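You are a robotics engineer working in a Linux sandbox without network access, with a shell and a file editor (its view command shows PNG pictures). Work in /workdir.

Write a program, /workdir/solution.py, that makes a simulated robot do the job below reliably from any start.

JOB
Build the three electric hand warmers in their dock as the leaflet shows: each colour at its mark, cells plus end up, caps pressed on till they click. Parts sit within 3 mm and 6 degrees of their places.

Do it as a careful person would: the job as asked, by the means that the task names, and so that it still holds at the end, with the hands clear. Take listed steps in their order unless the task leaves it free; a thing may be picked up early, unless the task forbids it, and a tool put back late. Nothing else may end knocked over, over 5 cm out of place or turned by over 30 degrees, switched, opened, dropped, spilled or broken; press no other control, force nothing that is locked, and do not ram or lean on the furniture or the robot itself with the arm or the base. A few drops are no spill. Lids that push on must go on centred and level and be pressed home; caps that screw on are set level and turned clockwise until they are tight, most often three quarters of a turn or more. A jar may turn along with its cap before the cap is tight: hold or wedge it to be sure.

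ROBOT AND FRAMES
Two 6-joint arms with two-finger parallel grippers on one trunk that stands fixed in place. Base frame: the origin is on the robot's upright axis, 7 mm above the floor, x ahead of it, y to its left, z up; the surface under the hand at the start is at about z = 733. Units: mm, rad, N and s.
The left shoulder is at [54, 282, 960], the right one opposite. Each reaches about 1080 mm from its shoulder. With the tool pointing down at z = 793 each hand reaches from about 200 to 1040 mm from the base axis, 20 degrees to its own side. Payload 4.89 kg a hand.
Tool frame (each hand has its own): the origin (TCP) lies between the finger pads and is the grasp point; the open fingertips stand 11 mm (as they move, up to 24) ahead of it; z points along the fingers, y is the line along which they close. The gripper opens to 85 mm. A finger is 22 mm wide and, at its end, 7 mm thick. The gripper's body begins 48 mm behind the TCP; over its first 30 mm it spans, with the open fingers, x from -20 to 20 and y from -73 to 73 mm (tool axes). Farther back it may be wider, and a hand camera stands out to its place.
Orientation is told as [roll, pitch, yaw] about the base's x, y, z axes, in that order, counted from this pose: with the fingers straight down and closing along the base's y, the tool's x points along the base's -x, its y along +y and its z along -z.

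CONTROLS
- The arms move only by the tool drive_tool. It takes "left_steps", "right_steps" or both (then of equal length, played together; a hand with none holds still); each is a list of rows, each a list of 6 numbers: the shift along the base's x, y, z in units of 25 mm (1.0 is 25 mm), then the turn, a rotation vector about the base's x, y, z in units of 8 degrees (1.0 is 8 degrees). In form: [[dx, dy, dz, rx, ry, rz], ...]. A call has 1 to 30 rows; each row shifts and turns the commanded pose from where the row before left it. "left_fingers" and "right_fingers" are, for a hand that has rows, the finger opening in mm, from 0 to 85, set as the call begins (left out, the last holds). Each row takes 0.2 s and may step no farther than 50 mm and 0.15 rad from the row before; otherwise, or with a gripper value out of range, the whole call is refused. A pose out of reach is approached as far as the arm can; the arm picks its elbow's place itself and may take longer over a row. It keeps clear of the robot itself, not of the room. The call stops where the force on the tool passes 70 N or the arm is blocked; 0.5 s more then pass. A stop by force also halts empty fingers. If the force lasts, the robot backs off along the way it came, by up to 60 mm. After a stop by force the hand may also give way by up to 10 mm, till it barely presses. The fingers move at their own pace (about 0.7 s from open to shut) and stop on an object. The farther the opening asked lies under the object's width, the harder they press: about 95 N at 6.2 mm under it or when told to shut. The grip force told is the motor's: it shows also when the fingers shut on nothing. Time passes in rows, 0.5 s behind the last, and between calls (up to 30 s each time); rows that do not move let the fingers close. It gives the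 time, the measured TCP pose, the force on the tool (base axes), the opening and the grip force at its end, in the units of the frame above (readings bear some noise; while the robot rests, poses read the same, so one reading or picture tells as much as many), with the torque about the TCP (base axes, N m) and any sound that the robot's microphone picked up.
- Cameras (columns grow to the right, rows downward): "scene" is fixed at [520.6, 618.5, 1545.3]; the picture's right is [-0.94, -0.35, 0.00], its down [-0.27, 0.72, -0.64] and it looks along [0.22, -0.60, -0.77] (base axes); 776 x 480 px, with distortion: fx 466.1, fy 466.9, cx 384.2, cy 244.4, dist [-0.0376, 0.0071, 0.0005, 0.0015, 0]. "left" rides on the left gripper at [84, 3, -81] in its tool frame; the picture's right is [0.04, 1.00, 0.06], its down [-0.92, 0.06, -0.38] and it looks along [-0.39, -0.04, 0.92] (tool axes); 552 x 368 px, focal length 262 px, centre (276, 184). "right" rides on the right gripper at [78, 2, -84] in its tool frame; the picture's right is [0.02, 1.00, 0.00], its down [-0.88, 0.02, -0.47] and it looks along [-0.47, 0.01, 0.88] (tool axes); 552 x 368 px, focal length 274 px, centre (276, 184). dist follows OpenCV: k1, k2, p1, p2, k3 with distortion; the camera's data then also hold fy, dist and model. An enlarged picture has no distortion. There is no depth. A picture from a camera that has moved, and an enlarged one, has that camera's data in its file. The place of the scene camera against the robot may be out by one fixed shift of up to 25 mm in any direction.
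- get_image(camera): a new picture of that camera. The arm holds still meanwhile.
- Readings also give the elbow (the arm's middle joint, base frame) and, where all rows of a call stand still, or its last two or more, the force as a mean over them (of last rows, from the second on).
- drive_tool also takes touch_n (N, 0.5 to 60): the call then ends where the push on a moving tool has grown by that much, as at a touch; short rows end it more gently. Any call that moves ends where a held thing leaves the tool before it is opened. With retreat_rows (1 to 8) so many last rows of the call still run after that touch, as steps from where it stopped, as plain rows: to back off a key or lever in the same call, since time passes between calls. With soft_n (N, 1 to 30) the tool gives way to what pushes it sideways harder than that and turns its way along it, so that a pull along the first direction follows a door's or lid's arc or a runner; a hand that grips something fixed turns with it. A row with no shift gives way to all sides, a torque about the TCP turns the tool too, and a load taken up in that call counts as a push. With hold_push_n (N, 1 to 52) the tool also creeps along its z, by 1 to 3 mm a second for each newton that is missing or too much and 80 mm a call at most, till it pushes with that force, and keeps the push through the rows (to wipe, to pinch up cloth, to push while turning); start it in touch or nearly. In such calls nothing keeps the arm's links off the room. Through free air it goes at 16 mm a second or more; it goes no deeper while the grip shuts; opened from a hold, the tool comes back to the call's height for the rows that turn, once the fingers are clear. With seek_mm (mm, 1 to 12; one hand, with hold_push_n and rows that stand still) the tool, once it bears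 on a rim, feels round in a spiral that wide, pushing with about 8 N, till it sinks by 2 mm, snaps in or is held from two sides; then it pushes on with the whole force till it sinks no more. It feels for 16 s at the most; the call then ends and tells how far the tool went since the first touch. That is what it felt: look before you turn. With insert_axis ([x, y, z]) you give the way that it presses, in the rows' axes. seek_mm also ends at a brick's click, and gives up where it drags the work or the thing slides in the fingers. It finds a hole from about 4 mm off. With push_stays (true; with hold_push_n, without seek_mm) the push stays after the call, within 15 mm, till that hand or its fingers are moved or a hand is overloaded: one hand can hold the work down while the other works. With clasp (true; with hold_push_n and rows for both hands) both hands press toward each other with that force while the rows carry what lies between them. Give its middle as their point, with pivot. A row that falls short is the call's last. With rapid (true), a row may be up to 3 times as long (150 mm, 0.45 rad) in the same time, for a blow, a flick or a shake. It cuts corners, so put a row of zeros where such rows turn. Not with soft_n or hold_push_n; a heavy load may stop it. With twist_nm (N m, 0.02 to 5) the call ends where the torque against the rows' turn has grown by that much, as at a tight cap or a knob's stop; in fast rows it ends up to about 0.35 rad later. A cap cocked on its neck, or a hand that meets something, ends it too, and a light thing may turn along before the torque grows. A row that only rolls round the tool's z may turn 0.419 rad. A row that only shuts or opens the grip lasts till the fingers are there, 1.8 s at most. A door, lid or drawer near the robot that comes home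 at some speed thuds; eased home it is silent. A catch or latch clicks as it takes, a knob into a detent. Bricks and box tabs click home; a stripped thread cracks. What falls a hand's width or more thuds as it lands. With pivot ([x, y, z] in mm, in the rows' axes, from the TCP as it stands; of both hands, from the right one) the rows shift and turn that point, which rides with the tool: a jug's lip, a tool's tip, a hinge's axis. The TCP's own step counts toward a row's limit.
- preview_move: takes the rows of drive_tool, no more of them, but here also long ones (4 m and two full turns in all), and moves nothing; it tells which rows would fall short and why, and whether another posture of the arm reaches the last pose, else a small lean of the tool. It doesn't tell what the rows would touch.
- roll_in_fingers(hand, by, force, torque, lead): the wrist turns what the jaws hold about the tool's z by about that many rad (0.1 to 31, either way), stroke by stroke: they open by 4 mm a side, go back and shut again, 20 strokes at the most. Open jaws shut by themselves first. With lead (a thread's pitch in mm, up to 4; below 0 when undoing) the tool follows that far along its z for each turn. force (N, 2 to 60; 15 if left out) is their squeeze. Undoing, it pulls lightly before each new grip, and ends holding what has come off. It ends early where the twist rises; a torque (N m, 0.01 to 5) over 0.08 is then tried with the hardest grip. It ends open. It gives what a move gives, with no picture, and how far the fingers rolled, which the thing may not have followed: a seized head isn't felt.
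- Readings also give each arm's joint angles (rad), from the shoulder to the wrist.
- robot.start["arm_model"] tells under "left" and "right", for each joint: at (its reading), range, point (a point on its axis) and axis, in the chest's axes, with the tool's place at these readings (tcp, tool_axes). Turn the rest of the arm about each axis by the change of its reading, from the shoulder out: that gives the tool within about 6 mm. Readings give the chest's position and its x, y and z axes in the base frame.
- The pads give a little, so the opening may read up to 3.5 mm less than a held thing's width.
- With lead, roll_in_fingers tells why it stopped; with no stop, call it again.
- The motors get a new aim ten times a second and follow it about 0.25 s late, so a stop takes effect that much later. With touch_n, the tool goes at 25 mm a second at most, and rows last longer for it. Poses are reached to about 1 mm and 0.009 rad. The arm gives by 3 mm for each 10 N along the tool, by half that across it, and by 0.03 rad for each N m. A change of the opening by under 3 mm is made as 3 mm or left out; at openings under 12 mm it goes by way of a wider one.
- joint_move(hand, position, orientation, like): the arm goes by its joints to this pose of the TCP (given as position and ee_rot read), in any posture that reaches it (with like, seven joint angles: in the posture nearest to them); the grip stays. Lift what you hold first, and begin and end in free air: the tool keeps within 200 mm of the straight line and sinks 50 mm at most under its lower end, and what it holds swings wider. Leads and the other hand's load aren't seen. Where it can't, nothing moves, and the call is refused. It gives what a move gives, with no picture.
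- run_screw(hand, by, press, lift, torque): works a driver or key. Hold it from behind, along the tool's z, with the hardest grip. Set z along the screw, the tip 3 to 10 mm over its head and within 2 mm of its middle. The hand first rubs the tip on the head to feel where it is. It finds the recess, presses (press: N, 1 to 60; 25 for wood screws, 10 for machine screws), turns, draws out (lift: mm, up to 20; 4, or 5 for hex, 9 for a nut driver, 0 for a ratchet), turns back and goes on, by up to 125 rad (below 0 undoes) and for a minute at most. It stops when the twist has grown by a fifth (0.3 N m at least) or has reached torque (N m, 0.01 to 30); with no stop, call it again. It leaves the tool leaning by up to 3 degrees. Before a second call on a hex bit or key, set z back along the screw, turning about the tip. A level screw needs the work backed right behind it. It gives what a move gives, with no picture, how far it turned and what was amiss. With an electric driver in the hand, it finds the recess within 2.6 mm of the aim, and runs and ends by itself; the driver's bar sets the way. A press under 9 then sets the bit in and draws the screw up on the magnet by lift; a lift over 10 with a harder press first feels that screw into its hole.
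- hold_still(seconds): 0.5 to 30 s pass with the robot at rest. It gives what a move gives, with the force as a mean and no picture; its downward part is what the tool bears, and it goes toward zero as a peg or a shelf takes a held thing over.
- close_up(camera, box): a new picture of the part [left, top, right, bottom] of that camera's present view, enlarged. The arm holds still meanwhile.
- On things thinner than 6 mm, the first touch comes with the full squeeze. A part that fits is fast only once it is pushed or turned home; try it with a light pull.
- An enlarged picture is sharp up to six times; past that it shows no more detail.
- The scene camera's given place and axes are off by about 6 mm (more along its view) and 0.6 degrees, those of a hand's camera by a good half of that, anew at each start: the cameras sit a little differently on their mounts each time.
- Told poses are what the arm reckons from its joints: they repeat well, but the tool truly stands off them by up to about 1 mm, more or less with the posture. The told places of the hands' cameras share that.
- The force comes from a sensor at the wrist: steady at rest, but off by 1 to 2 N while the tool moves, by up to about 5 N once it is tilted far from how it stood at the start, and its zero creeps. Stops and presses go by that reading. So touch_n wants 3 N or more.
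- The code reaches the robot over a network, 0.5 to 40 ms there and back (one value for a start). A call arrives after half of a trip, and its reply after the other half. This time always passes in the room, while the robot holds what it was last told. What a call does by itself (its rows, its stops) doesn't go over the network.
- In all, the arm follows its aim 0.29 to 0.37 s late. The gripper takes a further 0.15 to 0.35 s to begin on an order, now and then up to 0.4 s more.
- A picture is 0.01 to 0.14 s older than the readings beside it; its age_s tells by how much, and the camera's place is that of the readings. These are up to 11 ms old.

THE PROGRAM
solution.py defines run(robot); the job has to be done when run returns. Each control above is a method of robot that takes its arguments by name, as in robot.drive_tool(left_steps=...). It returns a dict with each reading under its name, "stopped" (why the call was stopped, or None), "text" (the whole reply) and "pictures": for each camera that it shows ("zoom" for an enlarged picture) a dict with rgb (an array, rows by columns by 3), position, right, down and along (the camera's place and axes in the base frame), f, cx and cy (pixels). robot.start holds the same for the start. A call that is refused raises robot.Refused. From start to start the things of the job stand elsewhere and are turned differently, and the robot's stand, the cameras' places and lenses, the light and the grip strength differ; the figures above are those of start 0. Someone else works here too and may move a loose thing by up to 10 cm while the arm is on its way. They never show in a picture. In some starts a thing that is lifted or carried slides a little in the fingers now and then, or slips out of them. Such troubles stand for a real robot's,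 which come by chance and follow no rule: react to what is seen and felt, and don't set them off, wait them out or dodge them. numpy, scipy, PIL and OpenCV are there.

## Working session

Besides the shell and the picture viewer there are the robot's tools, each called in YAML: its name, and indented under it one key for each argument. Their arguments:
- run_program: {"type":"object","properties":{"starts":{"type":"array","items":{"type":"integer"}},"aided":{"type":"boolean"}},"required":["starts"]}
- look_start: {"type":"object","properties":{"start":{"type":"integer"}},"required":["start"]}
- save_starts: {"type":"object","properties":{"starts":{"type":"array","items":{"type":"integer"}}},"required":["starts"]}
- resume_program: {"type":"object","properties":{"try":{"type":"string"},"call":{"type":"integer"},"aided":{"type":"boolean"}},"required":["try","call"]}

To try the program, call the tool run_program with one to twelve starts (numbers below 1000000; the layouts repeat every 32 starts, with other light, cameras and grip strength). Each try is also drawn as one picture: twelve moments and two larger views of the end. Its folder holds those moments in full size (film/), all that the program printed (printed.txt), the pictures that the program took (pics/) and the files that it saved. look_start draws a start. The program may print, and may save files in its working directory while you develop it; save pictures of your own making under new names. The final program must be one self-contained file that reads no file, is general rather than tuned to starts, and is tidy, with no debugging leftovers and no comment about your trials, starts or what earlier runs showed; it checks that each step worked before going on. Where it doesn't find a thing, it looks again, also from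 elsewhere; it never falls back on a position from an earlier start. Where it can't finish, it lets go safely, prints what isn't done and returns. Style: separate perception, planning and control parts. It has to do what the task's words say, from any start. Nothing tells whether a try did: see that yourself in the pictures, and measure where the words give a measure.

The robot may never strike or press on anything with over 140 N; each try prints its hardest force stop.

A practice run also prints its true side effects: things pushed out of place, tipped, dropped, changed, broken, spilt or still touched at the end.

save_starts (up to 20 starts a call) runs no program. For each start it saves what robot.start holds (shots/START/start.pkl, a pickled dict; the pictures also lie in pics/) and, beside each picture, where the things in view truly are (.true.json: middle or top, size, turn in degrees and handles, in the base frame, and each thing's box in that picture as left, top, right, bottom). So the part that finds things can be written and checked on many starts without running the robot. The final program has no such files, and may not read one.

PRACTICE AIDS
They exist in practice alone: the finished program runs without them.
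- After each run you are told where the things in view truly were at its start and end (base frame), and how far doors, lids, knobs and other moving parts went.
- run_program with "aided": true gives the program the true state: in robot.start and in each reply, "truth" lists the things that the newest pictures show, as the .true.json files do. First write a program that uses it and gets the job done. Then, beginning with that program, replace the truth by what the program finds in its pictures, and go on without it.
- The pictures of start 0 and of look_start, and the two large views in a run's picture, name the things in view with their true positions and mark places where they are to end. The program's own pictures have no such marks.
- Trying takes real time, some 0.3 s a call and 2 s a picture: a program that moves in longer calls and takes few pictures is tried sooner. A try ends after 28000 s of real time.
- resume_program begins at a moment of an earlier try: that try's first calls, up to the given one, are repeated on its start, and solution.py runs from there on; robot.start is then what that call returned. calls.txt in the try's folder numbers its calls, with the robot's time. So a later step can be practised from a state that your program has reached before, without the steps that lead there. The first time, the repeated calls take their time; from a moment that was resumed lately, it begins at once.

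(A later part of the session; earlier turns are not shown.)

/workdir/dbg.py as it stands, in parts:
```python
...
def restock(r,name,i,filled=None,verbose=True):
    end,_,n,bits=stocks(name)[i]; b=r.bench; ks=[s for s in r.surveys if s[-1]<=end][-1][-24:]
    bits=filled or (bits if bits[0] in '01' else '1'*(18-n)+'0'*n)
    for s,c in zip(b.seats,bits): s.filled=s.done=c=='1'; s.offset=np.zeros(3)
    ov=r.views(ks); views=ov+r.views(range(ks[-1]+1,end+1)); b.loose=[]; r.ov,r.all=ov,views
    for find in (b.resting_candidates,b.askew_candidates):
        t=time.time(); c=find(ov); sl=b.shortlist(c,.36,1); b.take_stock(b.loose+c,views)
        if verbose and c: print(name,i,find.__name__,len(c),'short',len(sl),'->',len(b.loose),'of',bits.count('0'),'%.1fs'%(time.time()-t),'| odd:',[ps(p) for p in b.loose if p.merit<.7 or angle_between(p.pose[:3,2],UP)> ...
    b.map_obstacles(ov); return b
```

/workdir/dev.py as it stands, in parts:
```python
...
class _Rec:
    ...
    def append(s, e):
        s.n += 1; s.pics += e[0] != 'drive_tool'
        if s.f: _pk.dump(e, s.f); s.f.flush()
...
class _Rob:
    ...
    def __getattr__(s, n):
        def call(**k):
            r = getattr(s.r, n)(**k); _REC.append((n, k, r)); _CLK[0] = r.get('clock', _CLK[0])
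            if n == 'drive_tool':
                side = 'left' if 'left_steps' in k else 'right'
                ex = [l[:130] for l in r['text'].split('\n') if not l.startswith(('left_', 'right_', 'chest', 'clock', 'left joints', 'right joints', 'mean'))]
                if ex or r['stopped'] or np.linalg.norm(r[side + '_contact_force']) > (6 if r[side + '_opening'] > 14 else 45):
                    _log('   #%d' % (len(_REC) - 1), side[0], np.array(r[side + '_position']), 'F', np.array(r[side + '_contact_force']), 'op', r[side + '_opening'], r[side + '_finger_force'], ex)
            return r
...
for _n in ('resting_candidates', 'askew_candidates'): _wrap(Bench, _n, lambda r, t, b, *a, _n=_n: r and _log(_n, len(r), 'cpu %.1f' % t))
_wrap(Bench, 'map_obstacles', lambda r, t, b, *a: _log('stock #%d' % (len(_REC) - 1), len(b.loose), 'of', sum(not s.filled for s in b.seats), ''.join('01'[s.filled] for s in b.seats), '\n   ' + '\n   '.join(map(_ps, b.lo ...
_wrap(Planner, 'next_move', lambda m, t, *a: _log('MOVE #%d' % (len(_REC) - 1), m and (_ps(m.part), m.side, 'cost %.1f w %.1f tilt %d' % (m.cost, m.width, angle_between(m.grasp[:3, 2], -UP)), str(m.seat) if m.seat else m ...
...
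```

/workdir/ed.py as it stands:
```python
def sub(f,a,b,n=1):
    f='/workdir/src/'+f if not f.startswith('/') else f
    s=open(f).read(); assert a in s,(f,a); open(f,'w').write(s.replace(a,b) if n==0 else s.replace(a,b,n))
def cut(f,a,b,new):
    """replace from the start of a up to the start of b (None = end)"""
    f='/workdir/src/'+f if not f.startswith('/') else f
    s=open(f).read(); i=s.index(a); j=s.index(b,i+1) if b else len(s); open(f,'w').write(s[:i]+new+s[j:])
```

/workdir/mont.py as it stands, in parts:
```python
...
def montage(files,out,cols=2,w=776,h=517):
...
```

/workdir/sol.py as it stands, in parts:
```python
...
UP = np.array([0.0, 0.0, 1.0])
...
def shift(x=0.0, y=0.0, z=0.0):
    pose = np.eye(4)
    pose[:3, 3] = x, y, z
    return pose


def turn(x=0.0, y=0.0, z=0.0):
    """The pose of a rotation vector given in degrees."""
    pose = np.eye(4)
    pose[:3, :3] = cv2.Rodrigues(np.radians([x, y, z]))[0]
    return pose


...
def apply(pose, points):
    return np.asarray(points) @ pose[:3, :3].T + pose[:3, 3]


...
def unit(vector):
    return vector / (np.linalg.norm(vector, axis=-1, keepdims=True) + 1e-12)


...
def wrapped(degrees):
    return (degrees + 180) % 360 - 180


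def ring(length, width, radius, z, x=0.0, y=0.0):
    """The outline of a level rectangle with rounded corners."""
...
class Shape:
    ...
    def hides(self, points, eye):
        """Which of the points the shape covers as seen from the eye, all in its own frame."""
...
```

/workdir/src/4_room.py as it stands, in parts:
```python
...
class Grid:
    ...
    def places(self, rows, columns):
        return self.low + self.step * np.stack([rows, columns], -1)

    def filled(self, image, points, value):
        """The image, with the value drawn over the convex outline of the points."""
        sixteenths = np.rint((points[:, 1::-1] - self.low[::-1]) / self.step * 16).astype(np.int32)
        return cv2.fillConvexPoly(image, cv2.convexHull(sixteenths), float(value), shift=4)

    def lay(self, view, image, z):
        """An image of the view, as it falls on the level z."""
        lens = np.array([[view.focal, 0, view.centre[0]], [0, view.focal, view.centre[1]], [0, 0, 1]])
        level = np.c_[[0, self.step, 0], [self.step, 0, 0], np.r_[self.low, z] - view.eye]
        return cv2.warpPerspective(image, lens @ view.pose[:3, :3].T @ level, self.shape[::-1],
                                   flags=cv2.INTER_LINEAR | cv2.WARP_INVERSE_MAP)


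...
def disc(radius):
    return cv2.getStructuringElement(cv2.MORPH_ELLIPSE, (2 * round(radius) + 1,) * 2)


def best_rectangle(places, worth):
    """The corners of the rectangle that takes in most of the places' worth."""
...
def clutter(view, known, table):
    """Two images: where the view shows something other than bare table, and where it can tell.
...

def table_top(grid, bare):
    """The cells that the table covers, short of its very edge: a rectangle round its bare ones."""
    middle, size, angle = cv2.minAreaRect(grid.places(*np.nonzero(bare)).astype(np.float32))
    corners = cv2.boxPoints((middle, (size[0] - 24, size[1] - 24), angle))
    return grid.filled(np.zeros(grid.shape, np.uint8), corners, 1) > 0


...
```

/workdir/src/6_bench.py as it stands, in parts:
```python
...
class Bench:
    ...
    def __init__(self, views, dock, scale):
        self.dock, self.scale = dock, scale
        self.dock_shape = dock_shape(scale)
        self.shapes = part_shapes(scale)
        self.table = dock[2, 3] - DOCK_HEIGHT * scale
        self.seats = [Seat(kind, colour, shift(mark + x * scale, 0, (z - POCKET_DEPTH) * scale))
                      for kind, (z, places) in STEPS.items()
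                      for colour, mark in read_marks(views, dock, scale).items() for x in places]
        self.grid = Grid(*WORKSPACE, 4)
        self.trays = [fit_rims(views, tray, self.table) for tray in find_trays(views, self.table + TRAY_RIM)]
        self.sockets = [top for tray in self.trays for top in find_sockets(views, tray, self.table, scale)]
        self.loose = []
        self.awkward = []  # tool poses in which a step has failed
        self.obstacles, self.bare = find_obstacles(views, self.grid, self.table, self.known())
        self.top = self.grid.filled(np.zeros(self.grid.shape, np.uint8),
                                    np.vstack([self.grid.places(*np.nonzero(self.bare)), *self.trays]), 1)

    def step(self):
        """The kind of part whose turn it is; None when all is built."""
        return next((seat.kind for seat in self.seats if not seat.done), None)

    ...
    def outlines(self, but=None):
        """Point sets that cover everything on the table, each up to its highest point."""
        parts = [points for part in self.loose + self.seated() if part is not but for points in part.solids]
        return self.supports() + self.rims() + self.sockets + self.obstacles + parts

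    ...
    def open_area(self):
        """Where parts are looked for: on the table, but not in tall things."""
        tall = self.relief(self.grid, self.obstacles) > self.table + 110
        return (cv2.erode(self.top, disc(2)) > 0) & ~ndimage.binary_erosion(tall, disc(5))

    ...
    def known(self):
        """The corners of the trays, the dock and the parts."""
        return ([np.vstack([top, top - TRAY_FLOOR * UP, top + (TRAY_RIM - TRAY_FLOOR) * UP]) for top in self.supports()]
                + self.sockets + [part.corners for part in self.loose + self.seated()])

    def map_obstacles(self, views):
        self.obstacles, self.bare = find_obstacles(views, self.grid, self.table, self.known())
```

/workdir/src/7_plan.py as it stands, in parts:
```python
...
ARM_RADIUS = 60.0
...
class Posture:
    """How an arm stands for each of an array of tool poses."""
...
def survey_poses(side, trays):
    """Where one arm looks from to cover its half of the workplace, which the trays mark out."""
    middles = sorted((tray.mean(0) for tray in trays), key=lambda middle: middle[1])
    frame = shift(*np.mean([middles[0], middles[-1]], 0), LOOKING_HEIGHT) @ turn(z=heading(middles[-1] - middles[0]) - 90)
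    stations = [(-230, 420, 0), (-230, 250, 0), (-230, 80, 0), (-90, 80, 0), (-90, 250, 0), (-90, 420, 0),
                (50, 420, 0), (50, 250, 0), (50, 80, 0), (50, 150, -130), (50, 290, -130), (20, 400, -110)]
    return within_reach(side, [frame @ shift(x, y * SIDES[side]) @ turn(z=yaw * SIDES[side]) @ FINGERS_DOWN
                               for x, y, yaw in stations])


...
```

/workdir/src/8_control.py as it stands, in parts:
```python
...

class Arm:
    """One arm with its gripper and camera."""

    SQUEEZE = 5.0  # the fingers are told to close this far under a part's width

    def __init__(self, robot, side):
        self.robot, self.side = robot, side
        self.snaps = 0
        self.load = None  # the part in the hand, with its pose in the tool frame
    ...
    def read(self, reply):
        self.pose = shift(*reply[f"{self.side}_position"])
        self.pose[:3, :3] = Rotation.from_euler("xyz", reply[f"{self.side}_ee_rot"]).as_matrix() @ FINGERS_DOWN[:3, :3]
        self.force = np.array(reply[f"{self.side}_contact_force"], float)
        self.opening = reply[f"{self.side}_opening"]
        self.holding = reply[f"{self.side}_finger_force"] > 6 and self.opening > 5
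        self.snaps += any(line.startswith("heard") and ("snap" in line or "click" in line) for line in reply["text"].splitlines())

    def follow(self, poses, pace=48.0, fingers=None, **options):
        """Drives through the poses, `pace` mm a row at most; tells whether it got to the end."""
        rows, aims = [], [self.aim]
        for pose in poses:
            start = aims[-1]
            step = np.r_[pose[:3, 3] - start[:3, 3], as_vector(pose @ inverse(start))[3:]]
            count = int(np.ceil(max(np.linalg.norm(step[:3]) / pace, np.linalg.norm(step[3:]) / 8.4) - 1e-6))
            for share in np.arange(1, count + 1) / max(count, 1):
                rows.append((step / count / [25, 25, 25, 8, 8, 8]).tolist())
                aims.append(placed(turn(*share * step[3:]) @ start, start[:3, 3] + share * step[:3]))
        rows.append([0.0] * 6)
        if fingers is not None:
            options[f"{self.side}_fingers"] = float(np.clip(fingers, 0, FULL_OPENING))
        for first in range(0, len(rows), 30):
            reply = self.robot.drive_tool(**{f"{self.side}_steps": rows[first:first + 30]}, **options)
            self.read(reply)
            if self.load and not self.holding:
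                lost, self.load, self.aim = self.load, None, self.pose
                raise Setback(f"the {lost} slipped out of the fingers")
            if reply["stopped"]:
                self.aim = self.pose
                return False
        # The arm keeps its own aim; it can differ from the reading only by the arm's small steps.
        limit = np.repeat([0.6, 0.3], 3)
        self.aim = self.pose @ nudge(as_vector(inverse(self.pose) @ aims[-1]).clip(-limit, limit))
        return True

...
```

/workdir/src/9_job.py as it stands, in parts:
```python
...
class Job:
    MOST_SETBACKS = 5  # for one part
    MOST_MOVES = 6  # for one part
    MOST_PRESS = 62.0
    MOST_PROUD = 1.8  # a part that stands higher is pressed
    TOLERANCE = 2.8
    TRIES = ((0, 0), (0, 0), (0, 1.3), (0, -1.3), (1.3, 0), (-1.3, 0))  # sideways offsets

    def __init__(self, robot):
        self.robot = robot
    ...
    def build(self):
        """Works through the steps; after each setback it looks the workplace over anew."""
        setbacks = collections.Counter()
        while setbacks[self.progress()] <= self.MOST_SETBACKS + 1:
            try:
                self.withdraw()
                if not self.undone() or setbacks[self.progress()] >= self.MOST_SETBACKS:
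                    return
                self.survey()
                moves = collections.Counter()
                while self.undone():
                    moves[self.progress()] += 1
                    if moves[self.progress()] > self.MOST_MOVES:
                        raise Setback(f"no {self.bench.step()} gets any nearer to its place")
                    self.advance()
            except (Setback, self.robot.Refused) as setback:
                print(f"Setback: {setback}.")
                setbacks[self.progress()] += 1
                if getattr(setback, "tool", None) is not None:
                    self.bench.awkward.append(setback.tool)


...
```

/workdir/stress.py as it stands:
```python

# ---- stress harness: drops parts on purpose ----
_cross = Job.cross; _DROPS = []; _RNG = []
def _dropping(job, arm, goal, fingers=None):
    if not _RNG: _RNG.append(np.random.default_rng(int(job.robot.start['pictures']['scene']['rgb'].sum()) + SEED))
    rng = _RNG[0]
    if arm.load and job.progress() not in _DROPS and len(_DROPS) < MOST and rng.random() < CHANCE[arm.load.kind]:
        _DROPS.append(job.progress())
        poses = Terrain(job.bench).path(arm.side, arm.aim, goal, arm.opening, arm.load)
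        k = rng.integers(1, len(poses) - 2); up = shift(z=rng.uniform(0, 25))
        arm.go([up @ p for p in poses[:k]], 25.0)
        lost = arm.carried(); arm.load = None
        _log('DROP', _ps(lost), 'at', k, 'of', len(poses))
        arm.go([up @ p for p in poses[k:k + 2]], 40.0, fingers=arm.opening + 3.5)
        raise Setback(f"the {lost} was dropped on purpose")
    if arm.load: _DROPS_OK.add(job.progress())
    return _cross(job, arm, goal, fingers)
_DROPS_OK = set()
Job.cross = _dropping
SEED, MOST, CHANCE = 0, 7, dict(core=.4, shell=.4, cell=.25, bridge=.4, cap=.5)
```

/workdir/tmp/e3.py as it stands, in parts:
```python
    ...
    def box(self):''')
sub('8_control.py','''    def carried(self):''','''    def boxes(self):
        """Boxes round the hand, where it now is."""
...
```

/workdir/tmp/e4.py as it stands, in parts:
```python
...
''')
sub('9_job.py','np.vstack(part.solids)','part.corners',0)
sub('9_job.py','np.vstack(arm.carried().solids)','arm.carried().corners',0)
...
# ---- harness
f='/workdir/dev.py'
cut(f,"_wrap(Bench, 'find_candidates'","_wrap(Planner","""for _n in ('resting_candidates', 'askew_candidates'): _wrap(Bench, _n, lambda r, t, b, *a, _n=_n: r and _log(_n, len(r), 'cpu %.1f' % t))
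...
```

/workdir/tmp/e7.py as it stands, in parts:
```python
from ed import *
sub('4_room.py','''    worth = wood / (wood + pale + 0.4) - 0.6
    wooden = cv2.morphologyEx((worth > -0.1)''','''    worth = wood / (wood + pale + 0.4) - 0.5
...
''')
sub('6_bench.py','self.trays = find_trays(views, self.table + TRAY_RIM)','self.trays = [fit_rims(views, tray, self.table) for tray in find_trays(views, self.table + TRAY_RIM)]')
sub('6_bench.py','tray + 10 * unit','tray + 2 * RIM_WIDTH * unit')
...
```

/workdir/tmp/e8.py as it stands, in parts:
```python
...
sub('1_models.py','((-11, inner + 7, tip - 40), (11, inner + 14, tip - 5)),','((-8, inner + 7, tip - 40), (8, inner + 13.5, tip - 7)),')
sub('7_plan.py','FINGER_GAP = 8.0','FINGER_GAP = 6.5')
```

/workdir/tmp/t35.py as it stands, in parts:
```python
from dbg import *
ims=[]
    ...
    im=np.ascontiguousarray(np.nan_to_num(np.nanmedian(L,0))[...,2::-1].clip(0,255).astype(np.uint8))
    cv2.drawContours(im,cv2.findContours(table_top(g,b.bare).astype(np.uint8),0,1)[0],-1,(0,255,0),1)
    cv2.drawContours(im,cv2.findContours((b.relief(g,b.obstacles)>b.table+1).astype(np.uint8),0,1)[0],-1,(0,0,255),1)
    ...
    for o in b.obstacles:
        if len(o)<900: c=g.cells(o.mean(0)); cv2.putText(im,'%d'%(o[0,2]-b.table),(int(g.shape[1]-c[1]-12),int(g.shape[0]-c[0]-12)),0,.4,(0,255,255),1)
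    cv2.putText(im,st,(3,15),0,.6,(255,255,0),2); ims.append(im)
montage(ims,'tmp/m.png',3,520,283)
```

View /workdir/tmp/m.png

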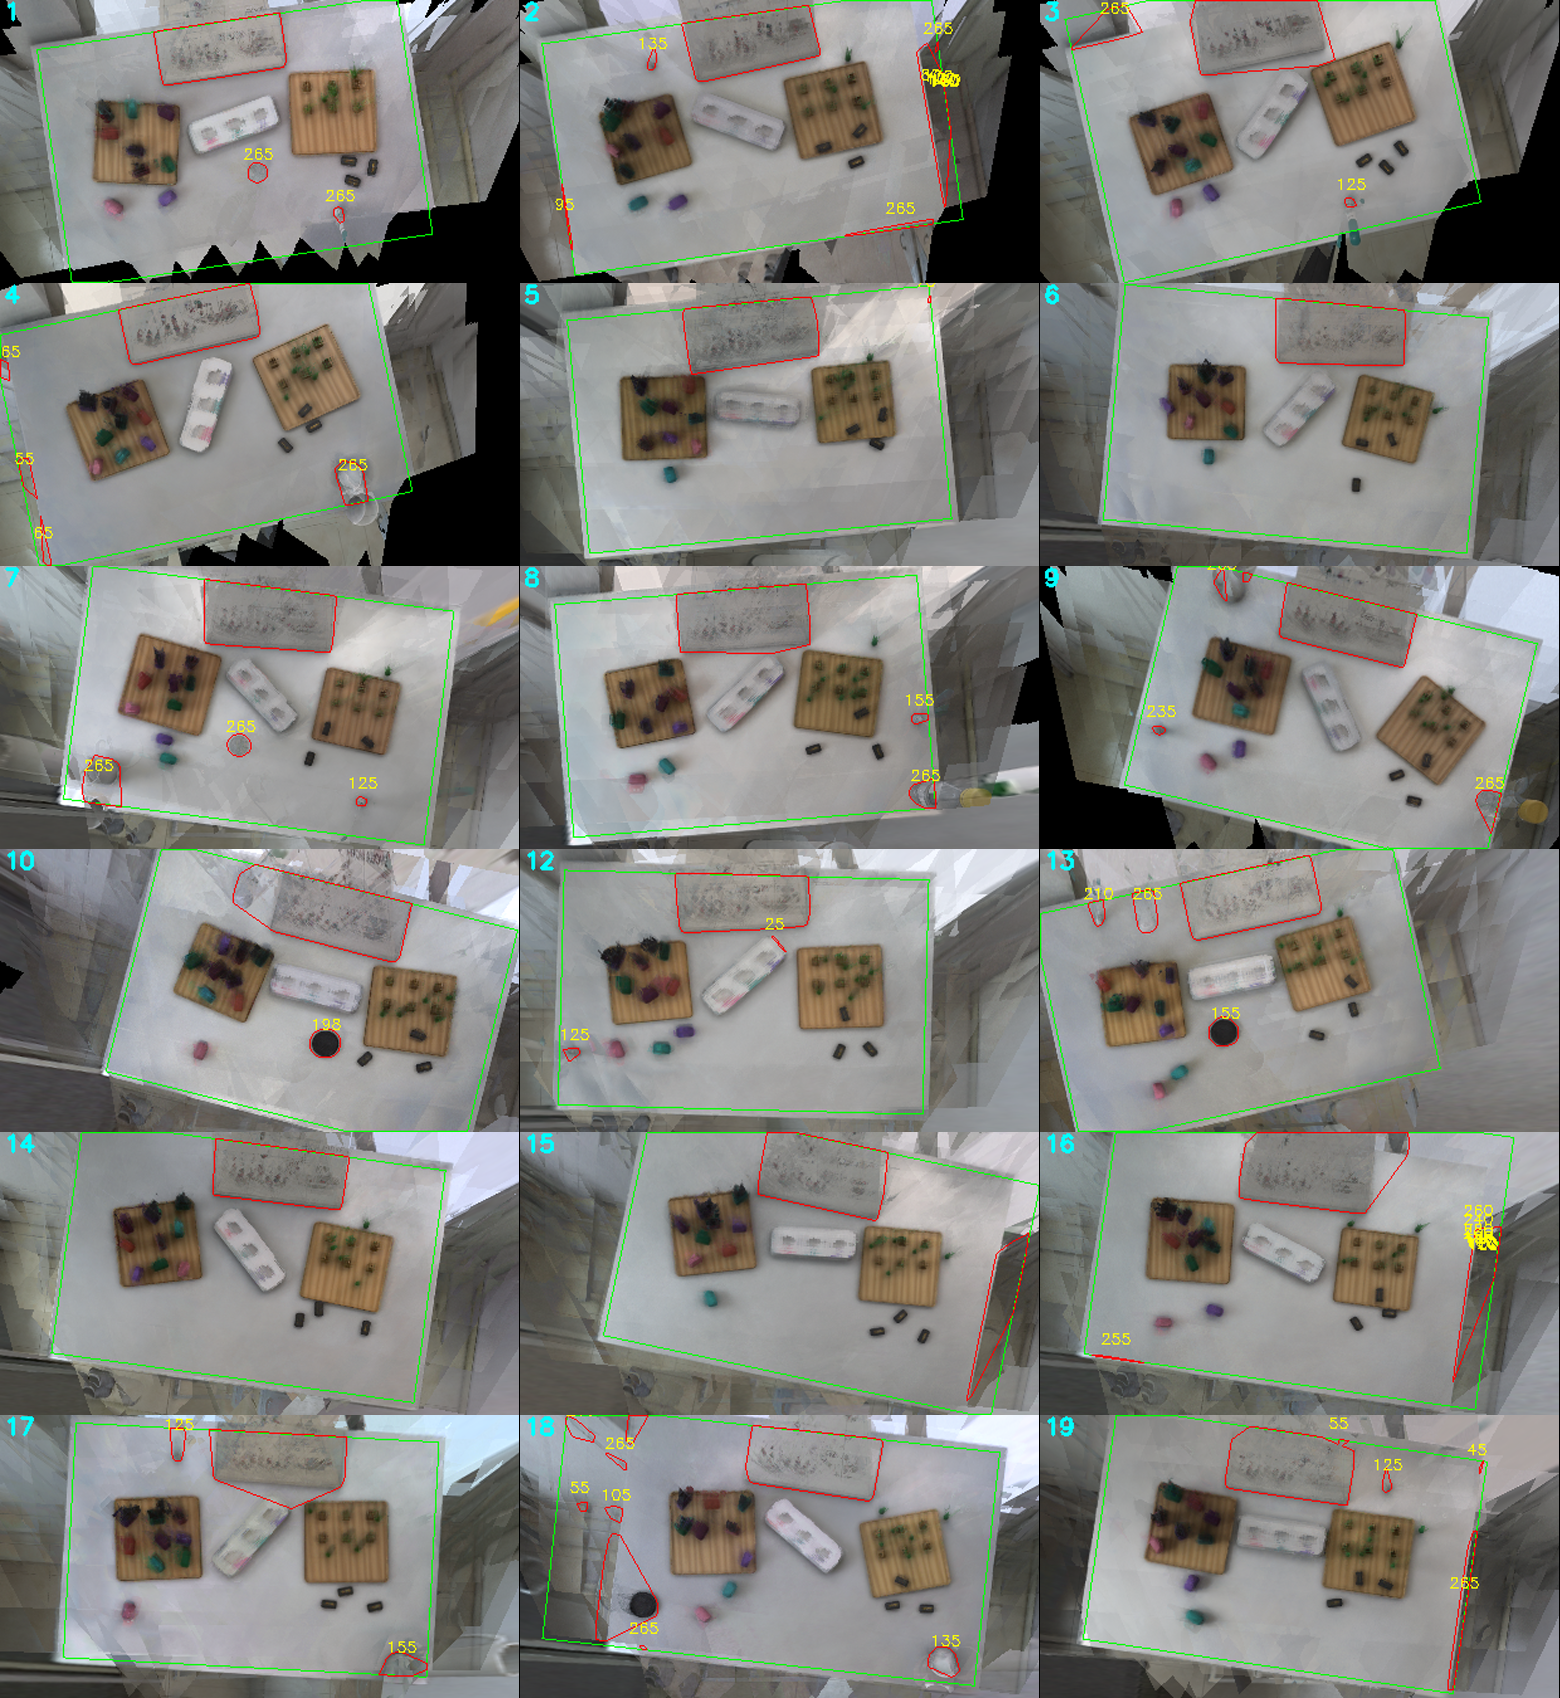

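```bash
cd /workdir && python3 - <<'E'
from ed import *
cut('4_room.py','def table_top(',None,'''def table_top(grid, bare, known):
    """The cells that the table covers, short of its very edge: the rectangle of its bare cells and known things."""
    covered = bare.astype(np.uint8)
    for corners in known:
        grid.filled(covered, corners, 1)
    rows, columns = np.indices(grid.shape)[:, ::2, ::2].reshape(2, -1)
    corners = best_rectangle(grid.places(rows, columns), covered[rows, columns] - 0.4)
    return grid.filled(0 * covered, corners + 18 * unit(corners.mean(0) - corners), 1) > 0


def find_obstacles(views, grid, table, known):
    """Top outlines of the things that are not among the known ones, the table's bare cells, and all its cells.

    A cell counts as taken from the table up to the first level through which several views see bare table.
    """
    images = [clutter(view, known, table) for view in views]

    def votes(z):
        return cv2.split(sum(grid.lay(view, image, table + z) for view, image in zip(views, images)))

    busy, telling = votes(5)
    bare = largest_patch(ndimage.binary_opening(busy < 0.5 * telling - 0.5, disc(2)))
    top = table_top(grid, bare, known)
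    standing = top & (busy > 0.7 * telling) & (telling > 1.5)
    heights = np.zeros(grid.shape, np.float32)
    for z in range(15, 260, 10):
        busy, telling = votes(z)
        standing &= telling - busy < 0.7 + 0.25 * telling
        heights[standing] = z + 10

    obstacles = []
    board = largest_patch(ndimage.binary_opening(heights > 0, disc(12)))
    if board.sum() * grid.step ** 2 > 30000:
        obstacles = leaning_board(grid.places(*np.nonzero(board)), table)
        grid.filled(heights, obstacles[0], 0)
    labels, count = ndimage.label(ndimage.binary_dilation(heights > 0, disc(2)))
    for label in range(1, count + 1):
        cells = np.argwhere((labels == label) & (heights > 0))
        tiles = (cells - cells.min(0)) * grid.step // 160 @ [100, 1]
        for piece in (cells[tiles == tile] for tile in np.unique(tiles)):
            if len(piece) * grid.step ** 2 > 200:
                height = np.percentile(heights[tuple(piece.T)], 90)
                obstacles.append(np.c_[grid.places(*piece.T), np.full(len(piece), table + height)])
    return obstacles, bare, top


def largest_patch(cells):
    labels = ndimage.label(cells)[0]
    return labels == np.bincount(labels.ravel(), minlength=2)[1:].argmax() + 1


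def leaning_board(places, table):
    """Steps that cover the leaflet, which rises from the front edge of the places that it hides."""
    middle, size, angle = cv2.minAreaRect(places.astype(np.float32))
    depth, width = np.sort(size) + 8
    frame = shift(*middle, table) @ turn(z=wrapped(2 * (angle + 90 * (size[0] > size[1]))) / 2)
    return [apply(frame, ring(depth - back, width, 0, 60 + 2 * back, x=back / 2)) for back in range(0, 110, 10)]
''')
cut('6_bench.py','        self.obstacles, self.bare = find_obstacles(views, self.grid, self.table, self.known())\n        self.top','    def step(self','''        self.bumps = []  # top outlines of unseen things that an arm has met
        self.map_obstacles(views)

''')
sub('6_bench.py','self.obstacles, self.bare = find','self.obstacles, self.bare, self.top = find')
sub('6_bench.py','return (cv2.erode(self.top, disc(2)) > 0) & ~','return self.top & ~')
sub('6_bench.py','self.sockets + self.obstacles + parts','self.sockets + self.obstacles + self.bumps + parts')
sub('7_plan.py','''    stations = [(-230, 420, 0), (-230, 250, 0), (-230, 80, 0), (-90, 80, 0), (-90, 250, 0), (-90, 420, 0),
                (50, 420, 0), (50, 250, 0), (50, 80, 0), (50, 150, -130), (50, 290, -130), (20, 400, -110)]''','''    stations = [(-340, 130, 0), (-340, 340, 0), (-340, 540, 0), (-230, 420, 0), (-230, 250, 0), (-230, 80, 0),
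                (-90, 80, 0), (-90, 250, 0), (-90, 420, 0), (50, 420, 0), (50, 250, 0), (50, 80, 0),
                (50, 150, -130), (50, 290, -130), (20, 400, -110)]''')
sub('8_control.py','''        self.snaps += any(line.startswith("heard") and ("snap" in line or "click" in line) for line in reply["text"].splitlines())
''','''        sounds = " ".join(line for line in reply["text"].splitlines() if line.startswith("heard"))
        self.snaps += "snap" in sounds or "click" in sounds
''')
sub('8_control.py','''            if reply["stopped"]:
''','''            if "leant on" in reply["text"] and aims[-1][2, 3] < aims[0][2, 3]:
                self.aim = self.pose
                raise Bump(f"the {self.side} arm touched something", self.pose, self.side)
            if reply["stopped"]:
''')
sub('8_control.py','''class Arm:''','''class Bump(Setback):
    """An arm came down on something; `outline` tells about where its top is."""

    def __init__(self, what, tool, side):
        super().__init__(what, tool)
        self.outline = Posture(side, tool[None]).spine[0, 3:6] - (ARM_RADIUS - 30) * UP


class Arm:''')
sub('9_job.py','''                if getattr(setback, "tool", None) is not None:
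                    self.bench.awkward.append(setback.tool)
''','''                if self.bench and getattr(setback, "tool", None) is not None:
                    self.bench.awkward.append(setback.tool)
                if self.bench and isinstance(setback, Bump):
                    self.bench.bumps.append(setback.outline)
''')
sub('/workdir/tmp/t35.py','table_top(g,b.bare)','b.top'); sub('/workdir/tmp/t35.py','if len(o)<900','if len(o)>4')
sub('/workdir/dev.py','if len(o) < 1000','if len(o) > 4'); sub('/workdir/dev.py',"'right joints', 'mean'","'right joints', 'hardest', 'mean'")
sub('/workdir/dbg.py',"ks=[s for s in r.surveys if s[-1]<=end][-1][-24:]","ks=[s for s in r.surveys if s[-1]<=end][-1][-(24 if name<'019' else 30):]")
E
time ./py tmp/t35.py 1 2 3 4 5 6 7 8 9 10 12 13 14 15 16 17 18 19
```

```text
real	0m48.232s
user	0m46.259s
sys	0m2.211s
```

View /workdir/tmp/m.png

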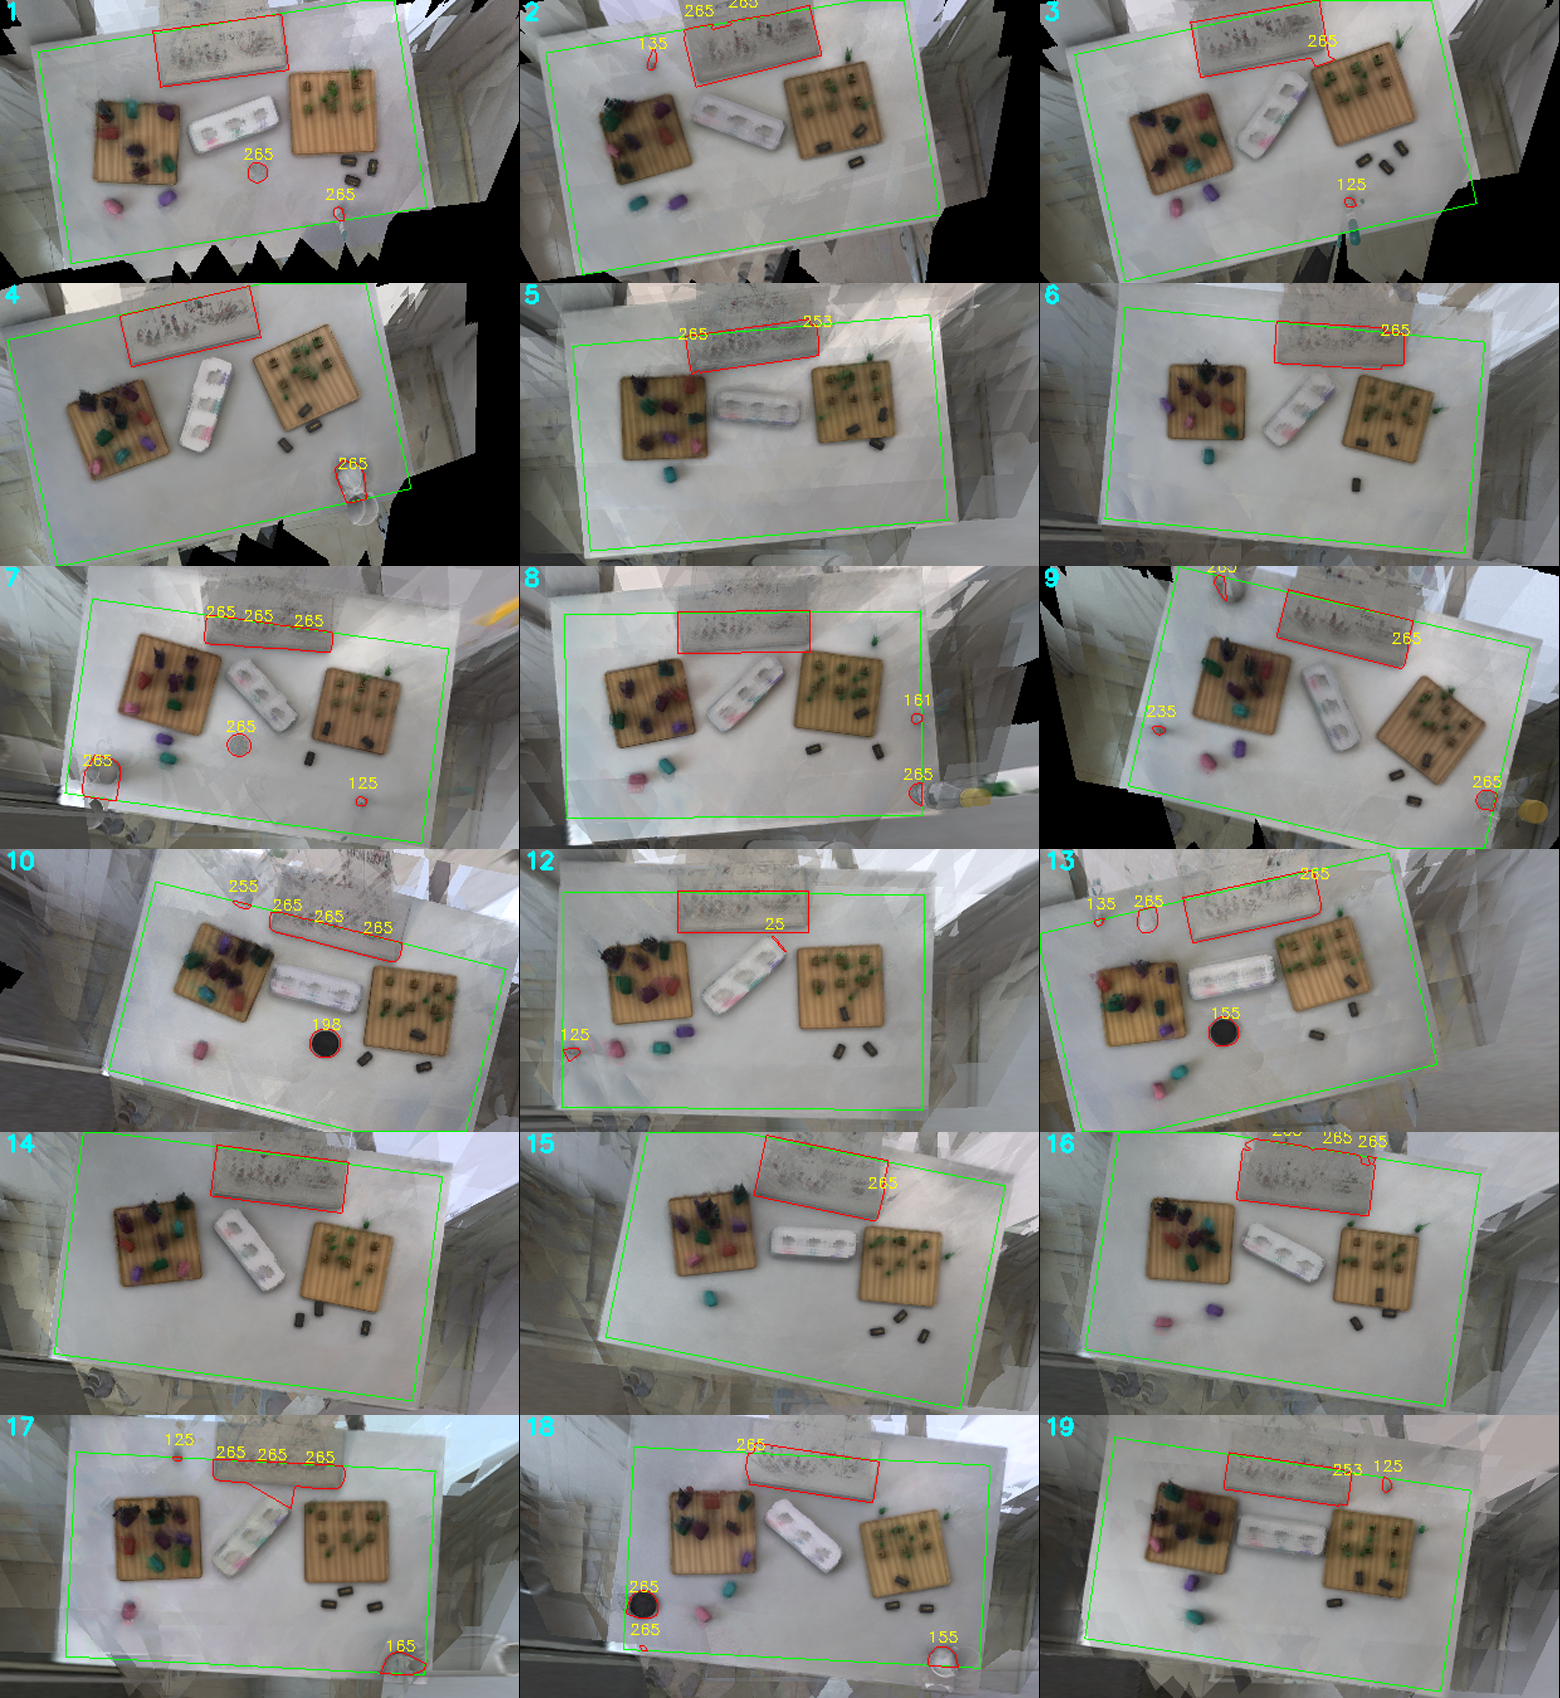

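```bash
cd /workdir && python3 - <<'E'
from ed import *
cut('4_room.py','    covered = bare.astype(np.uint8)','def find_obstacles','''    worth = grid.filled(np.full(grid.shape, -0.4, np.float32), grid.places(*np.nonzero(bare)), 0.05) + 0.55 * bare
    for corners in known:
        grid.filled(worth, corners, 0.6)
    rows, columns = np.indices(grid.shape)[:, ::2, ::2].reshape(2, -1)
    corners = best_rectangle(grid.places(rows, columns), worth[rows, columns])
    return grid.filled(np.zeros(grid.shape, np.uint8), corners + 15 * unit(corners.mean(0) - corners), 1) > 0


''')
sub('4_room.py','''    board = largest_patch(ndimage.binary_opening(heights > 0, disc(12)))
    if board.sum() * grid.step ** 2 > 30000:''','''    board = largest_patch(ndimage.binary_opening(heights > 0, disc(9)))
    if board.sum() * grid.step ** 2 > 25000:''')
sub('4_room.py','''        grid.filled(heights, obstacles[0], 0)
''','''        heights[cv2.dilate(grid.filled(0 * heights, obstacles[0], 1), disc(4)) > 0] = 0
''')
sub('/workdir/tmp/t35.py',"montage(ims,'tmp/m.png',3,520,283)","montage(ims,'tmp/m.png',4,390,212)")
E
./py tmp/t35.py 1 2 3 4 5 6 7 8 9 10 12 13 14 15 16 17 18 19
```

```text
(no output)
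```

View /workdir/tmp/m.png

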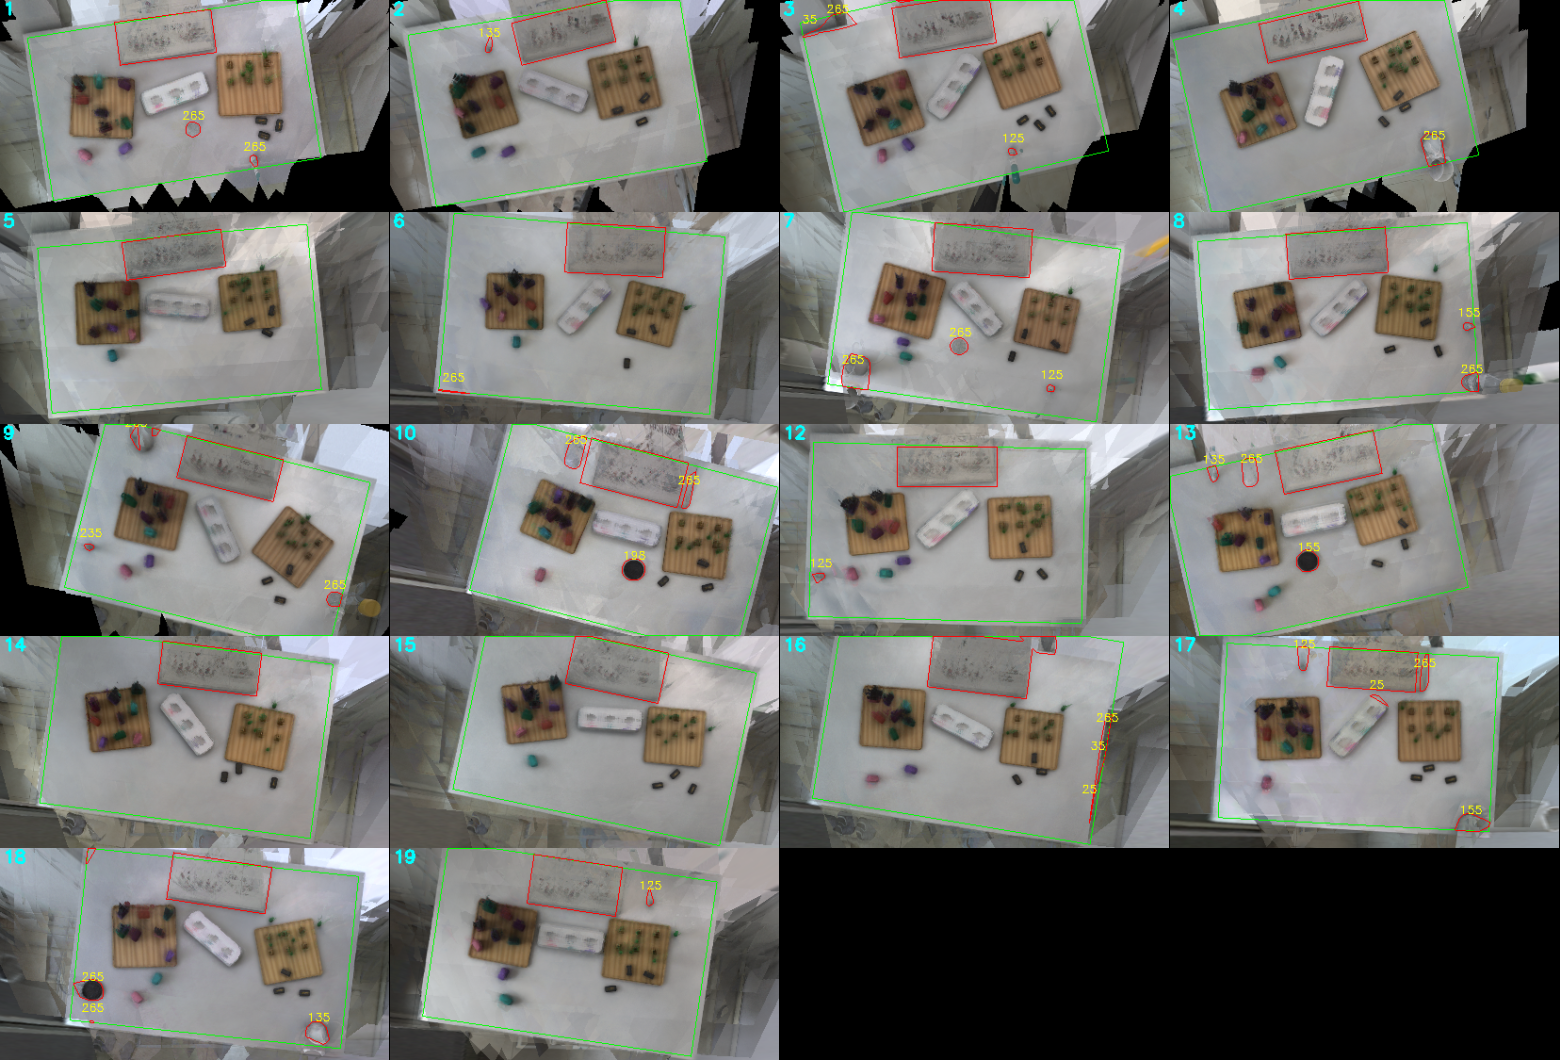

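```bash
cd /workdir && python3 - <<'E'
from ed import *
sub('4_room.py','standing = top & (busy > 0.7 * telling) & (telling > 1.5)','standing = ndimage.binary_opening(top & (busy > 0.7 * telling) & (telling > 1.5), np.ones((3, 3)))')
sub('9_job.py','MOST_SETBACKS = 5','MOST_SETBACKS = 7')
sub('/workdir/stress.py','SEED, MOST, CHANCE = 0, 7','SEED, MOST, CHANCE = 1, 6')
E
python3 build.py dev.py stress.py && python3 -c "import solution"
```

```text
(no output)
```

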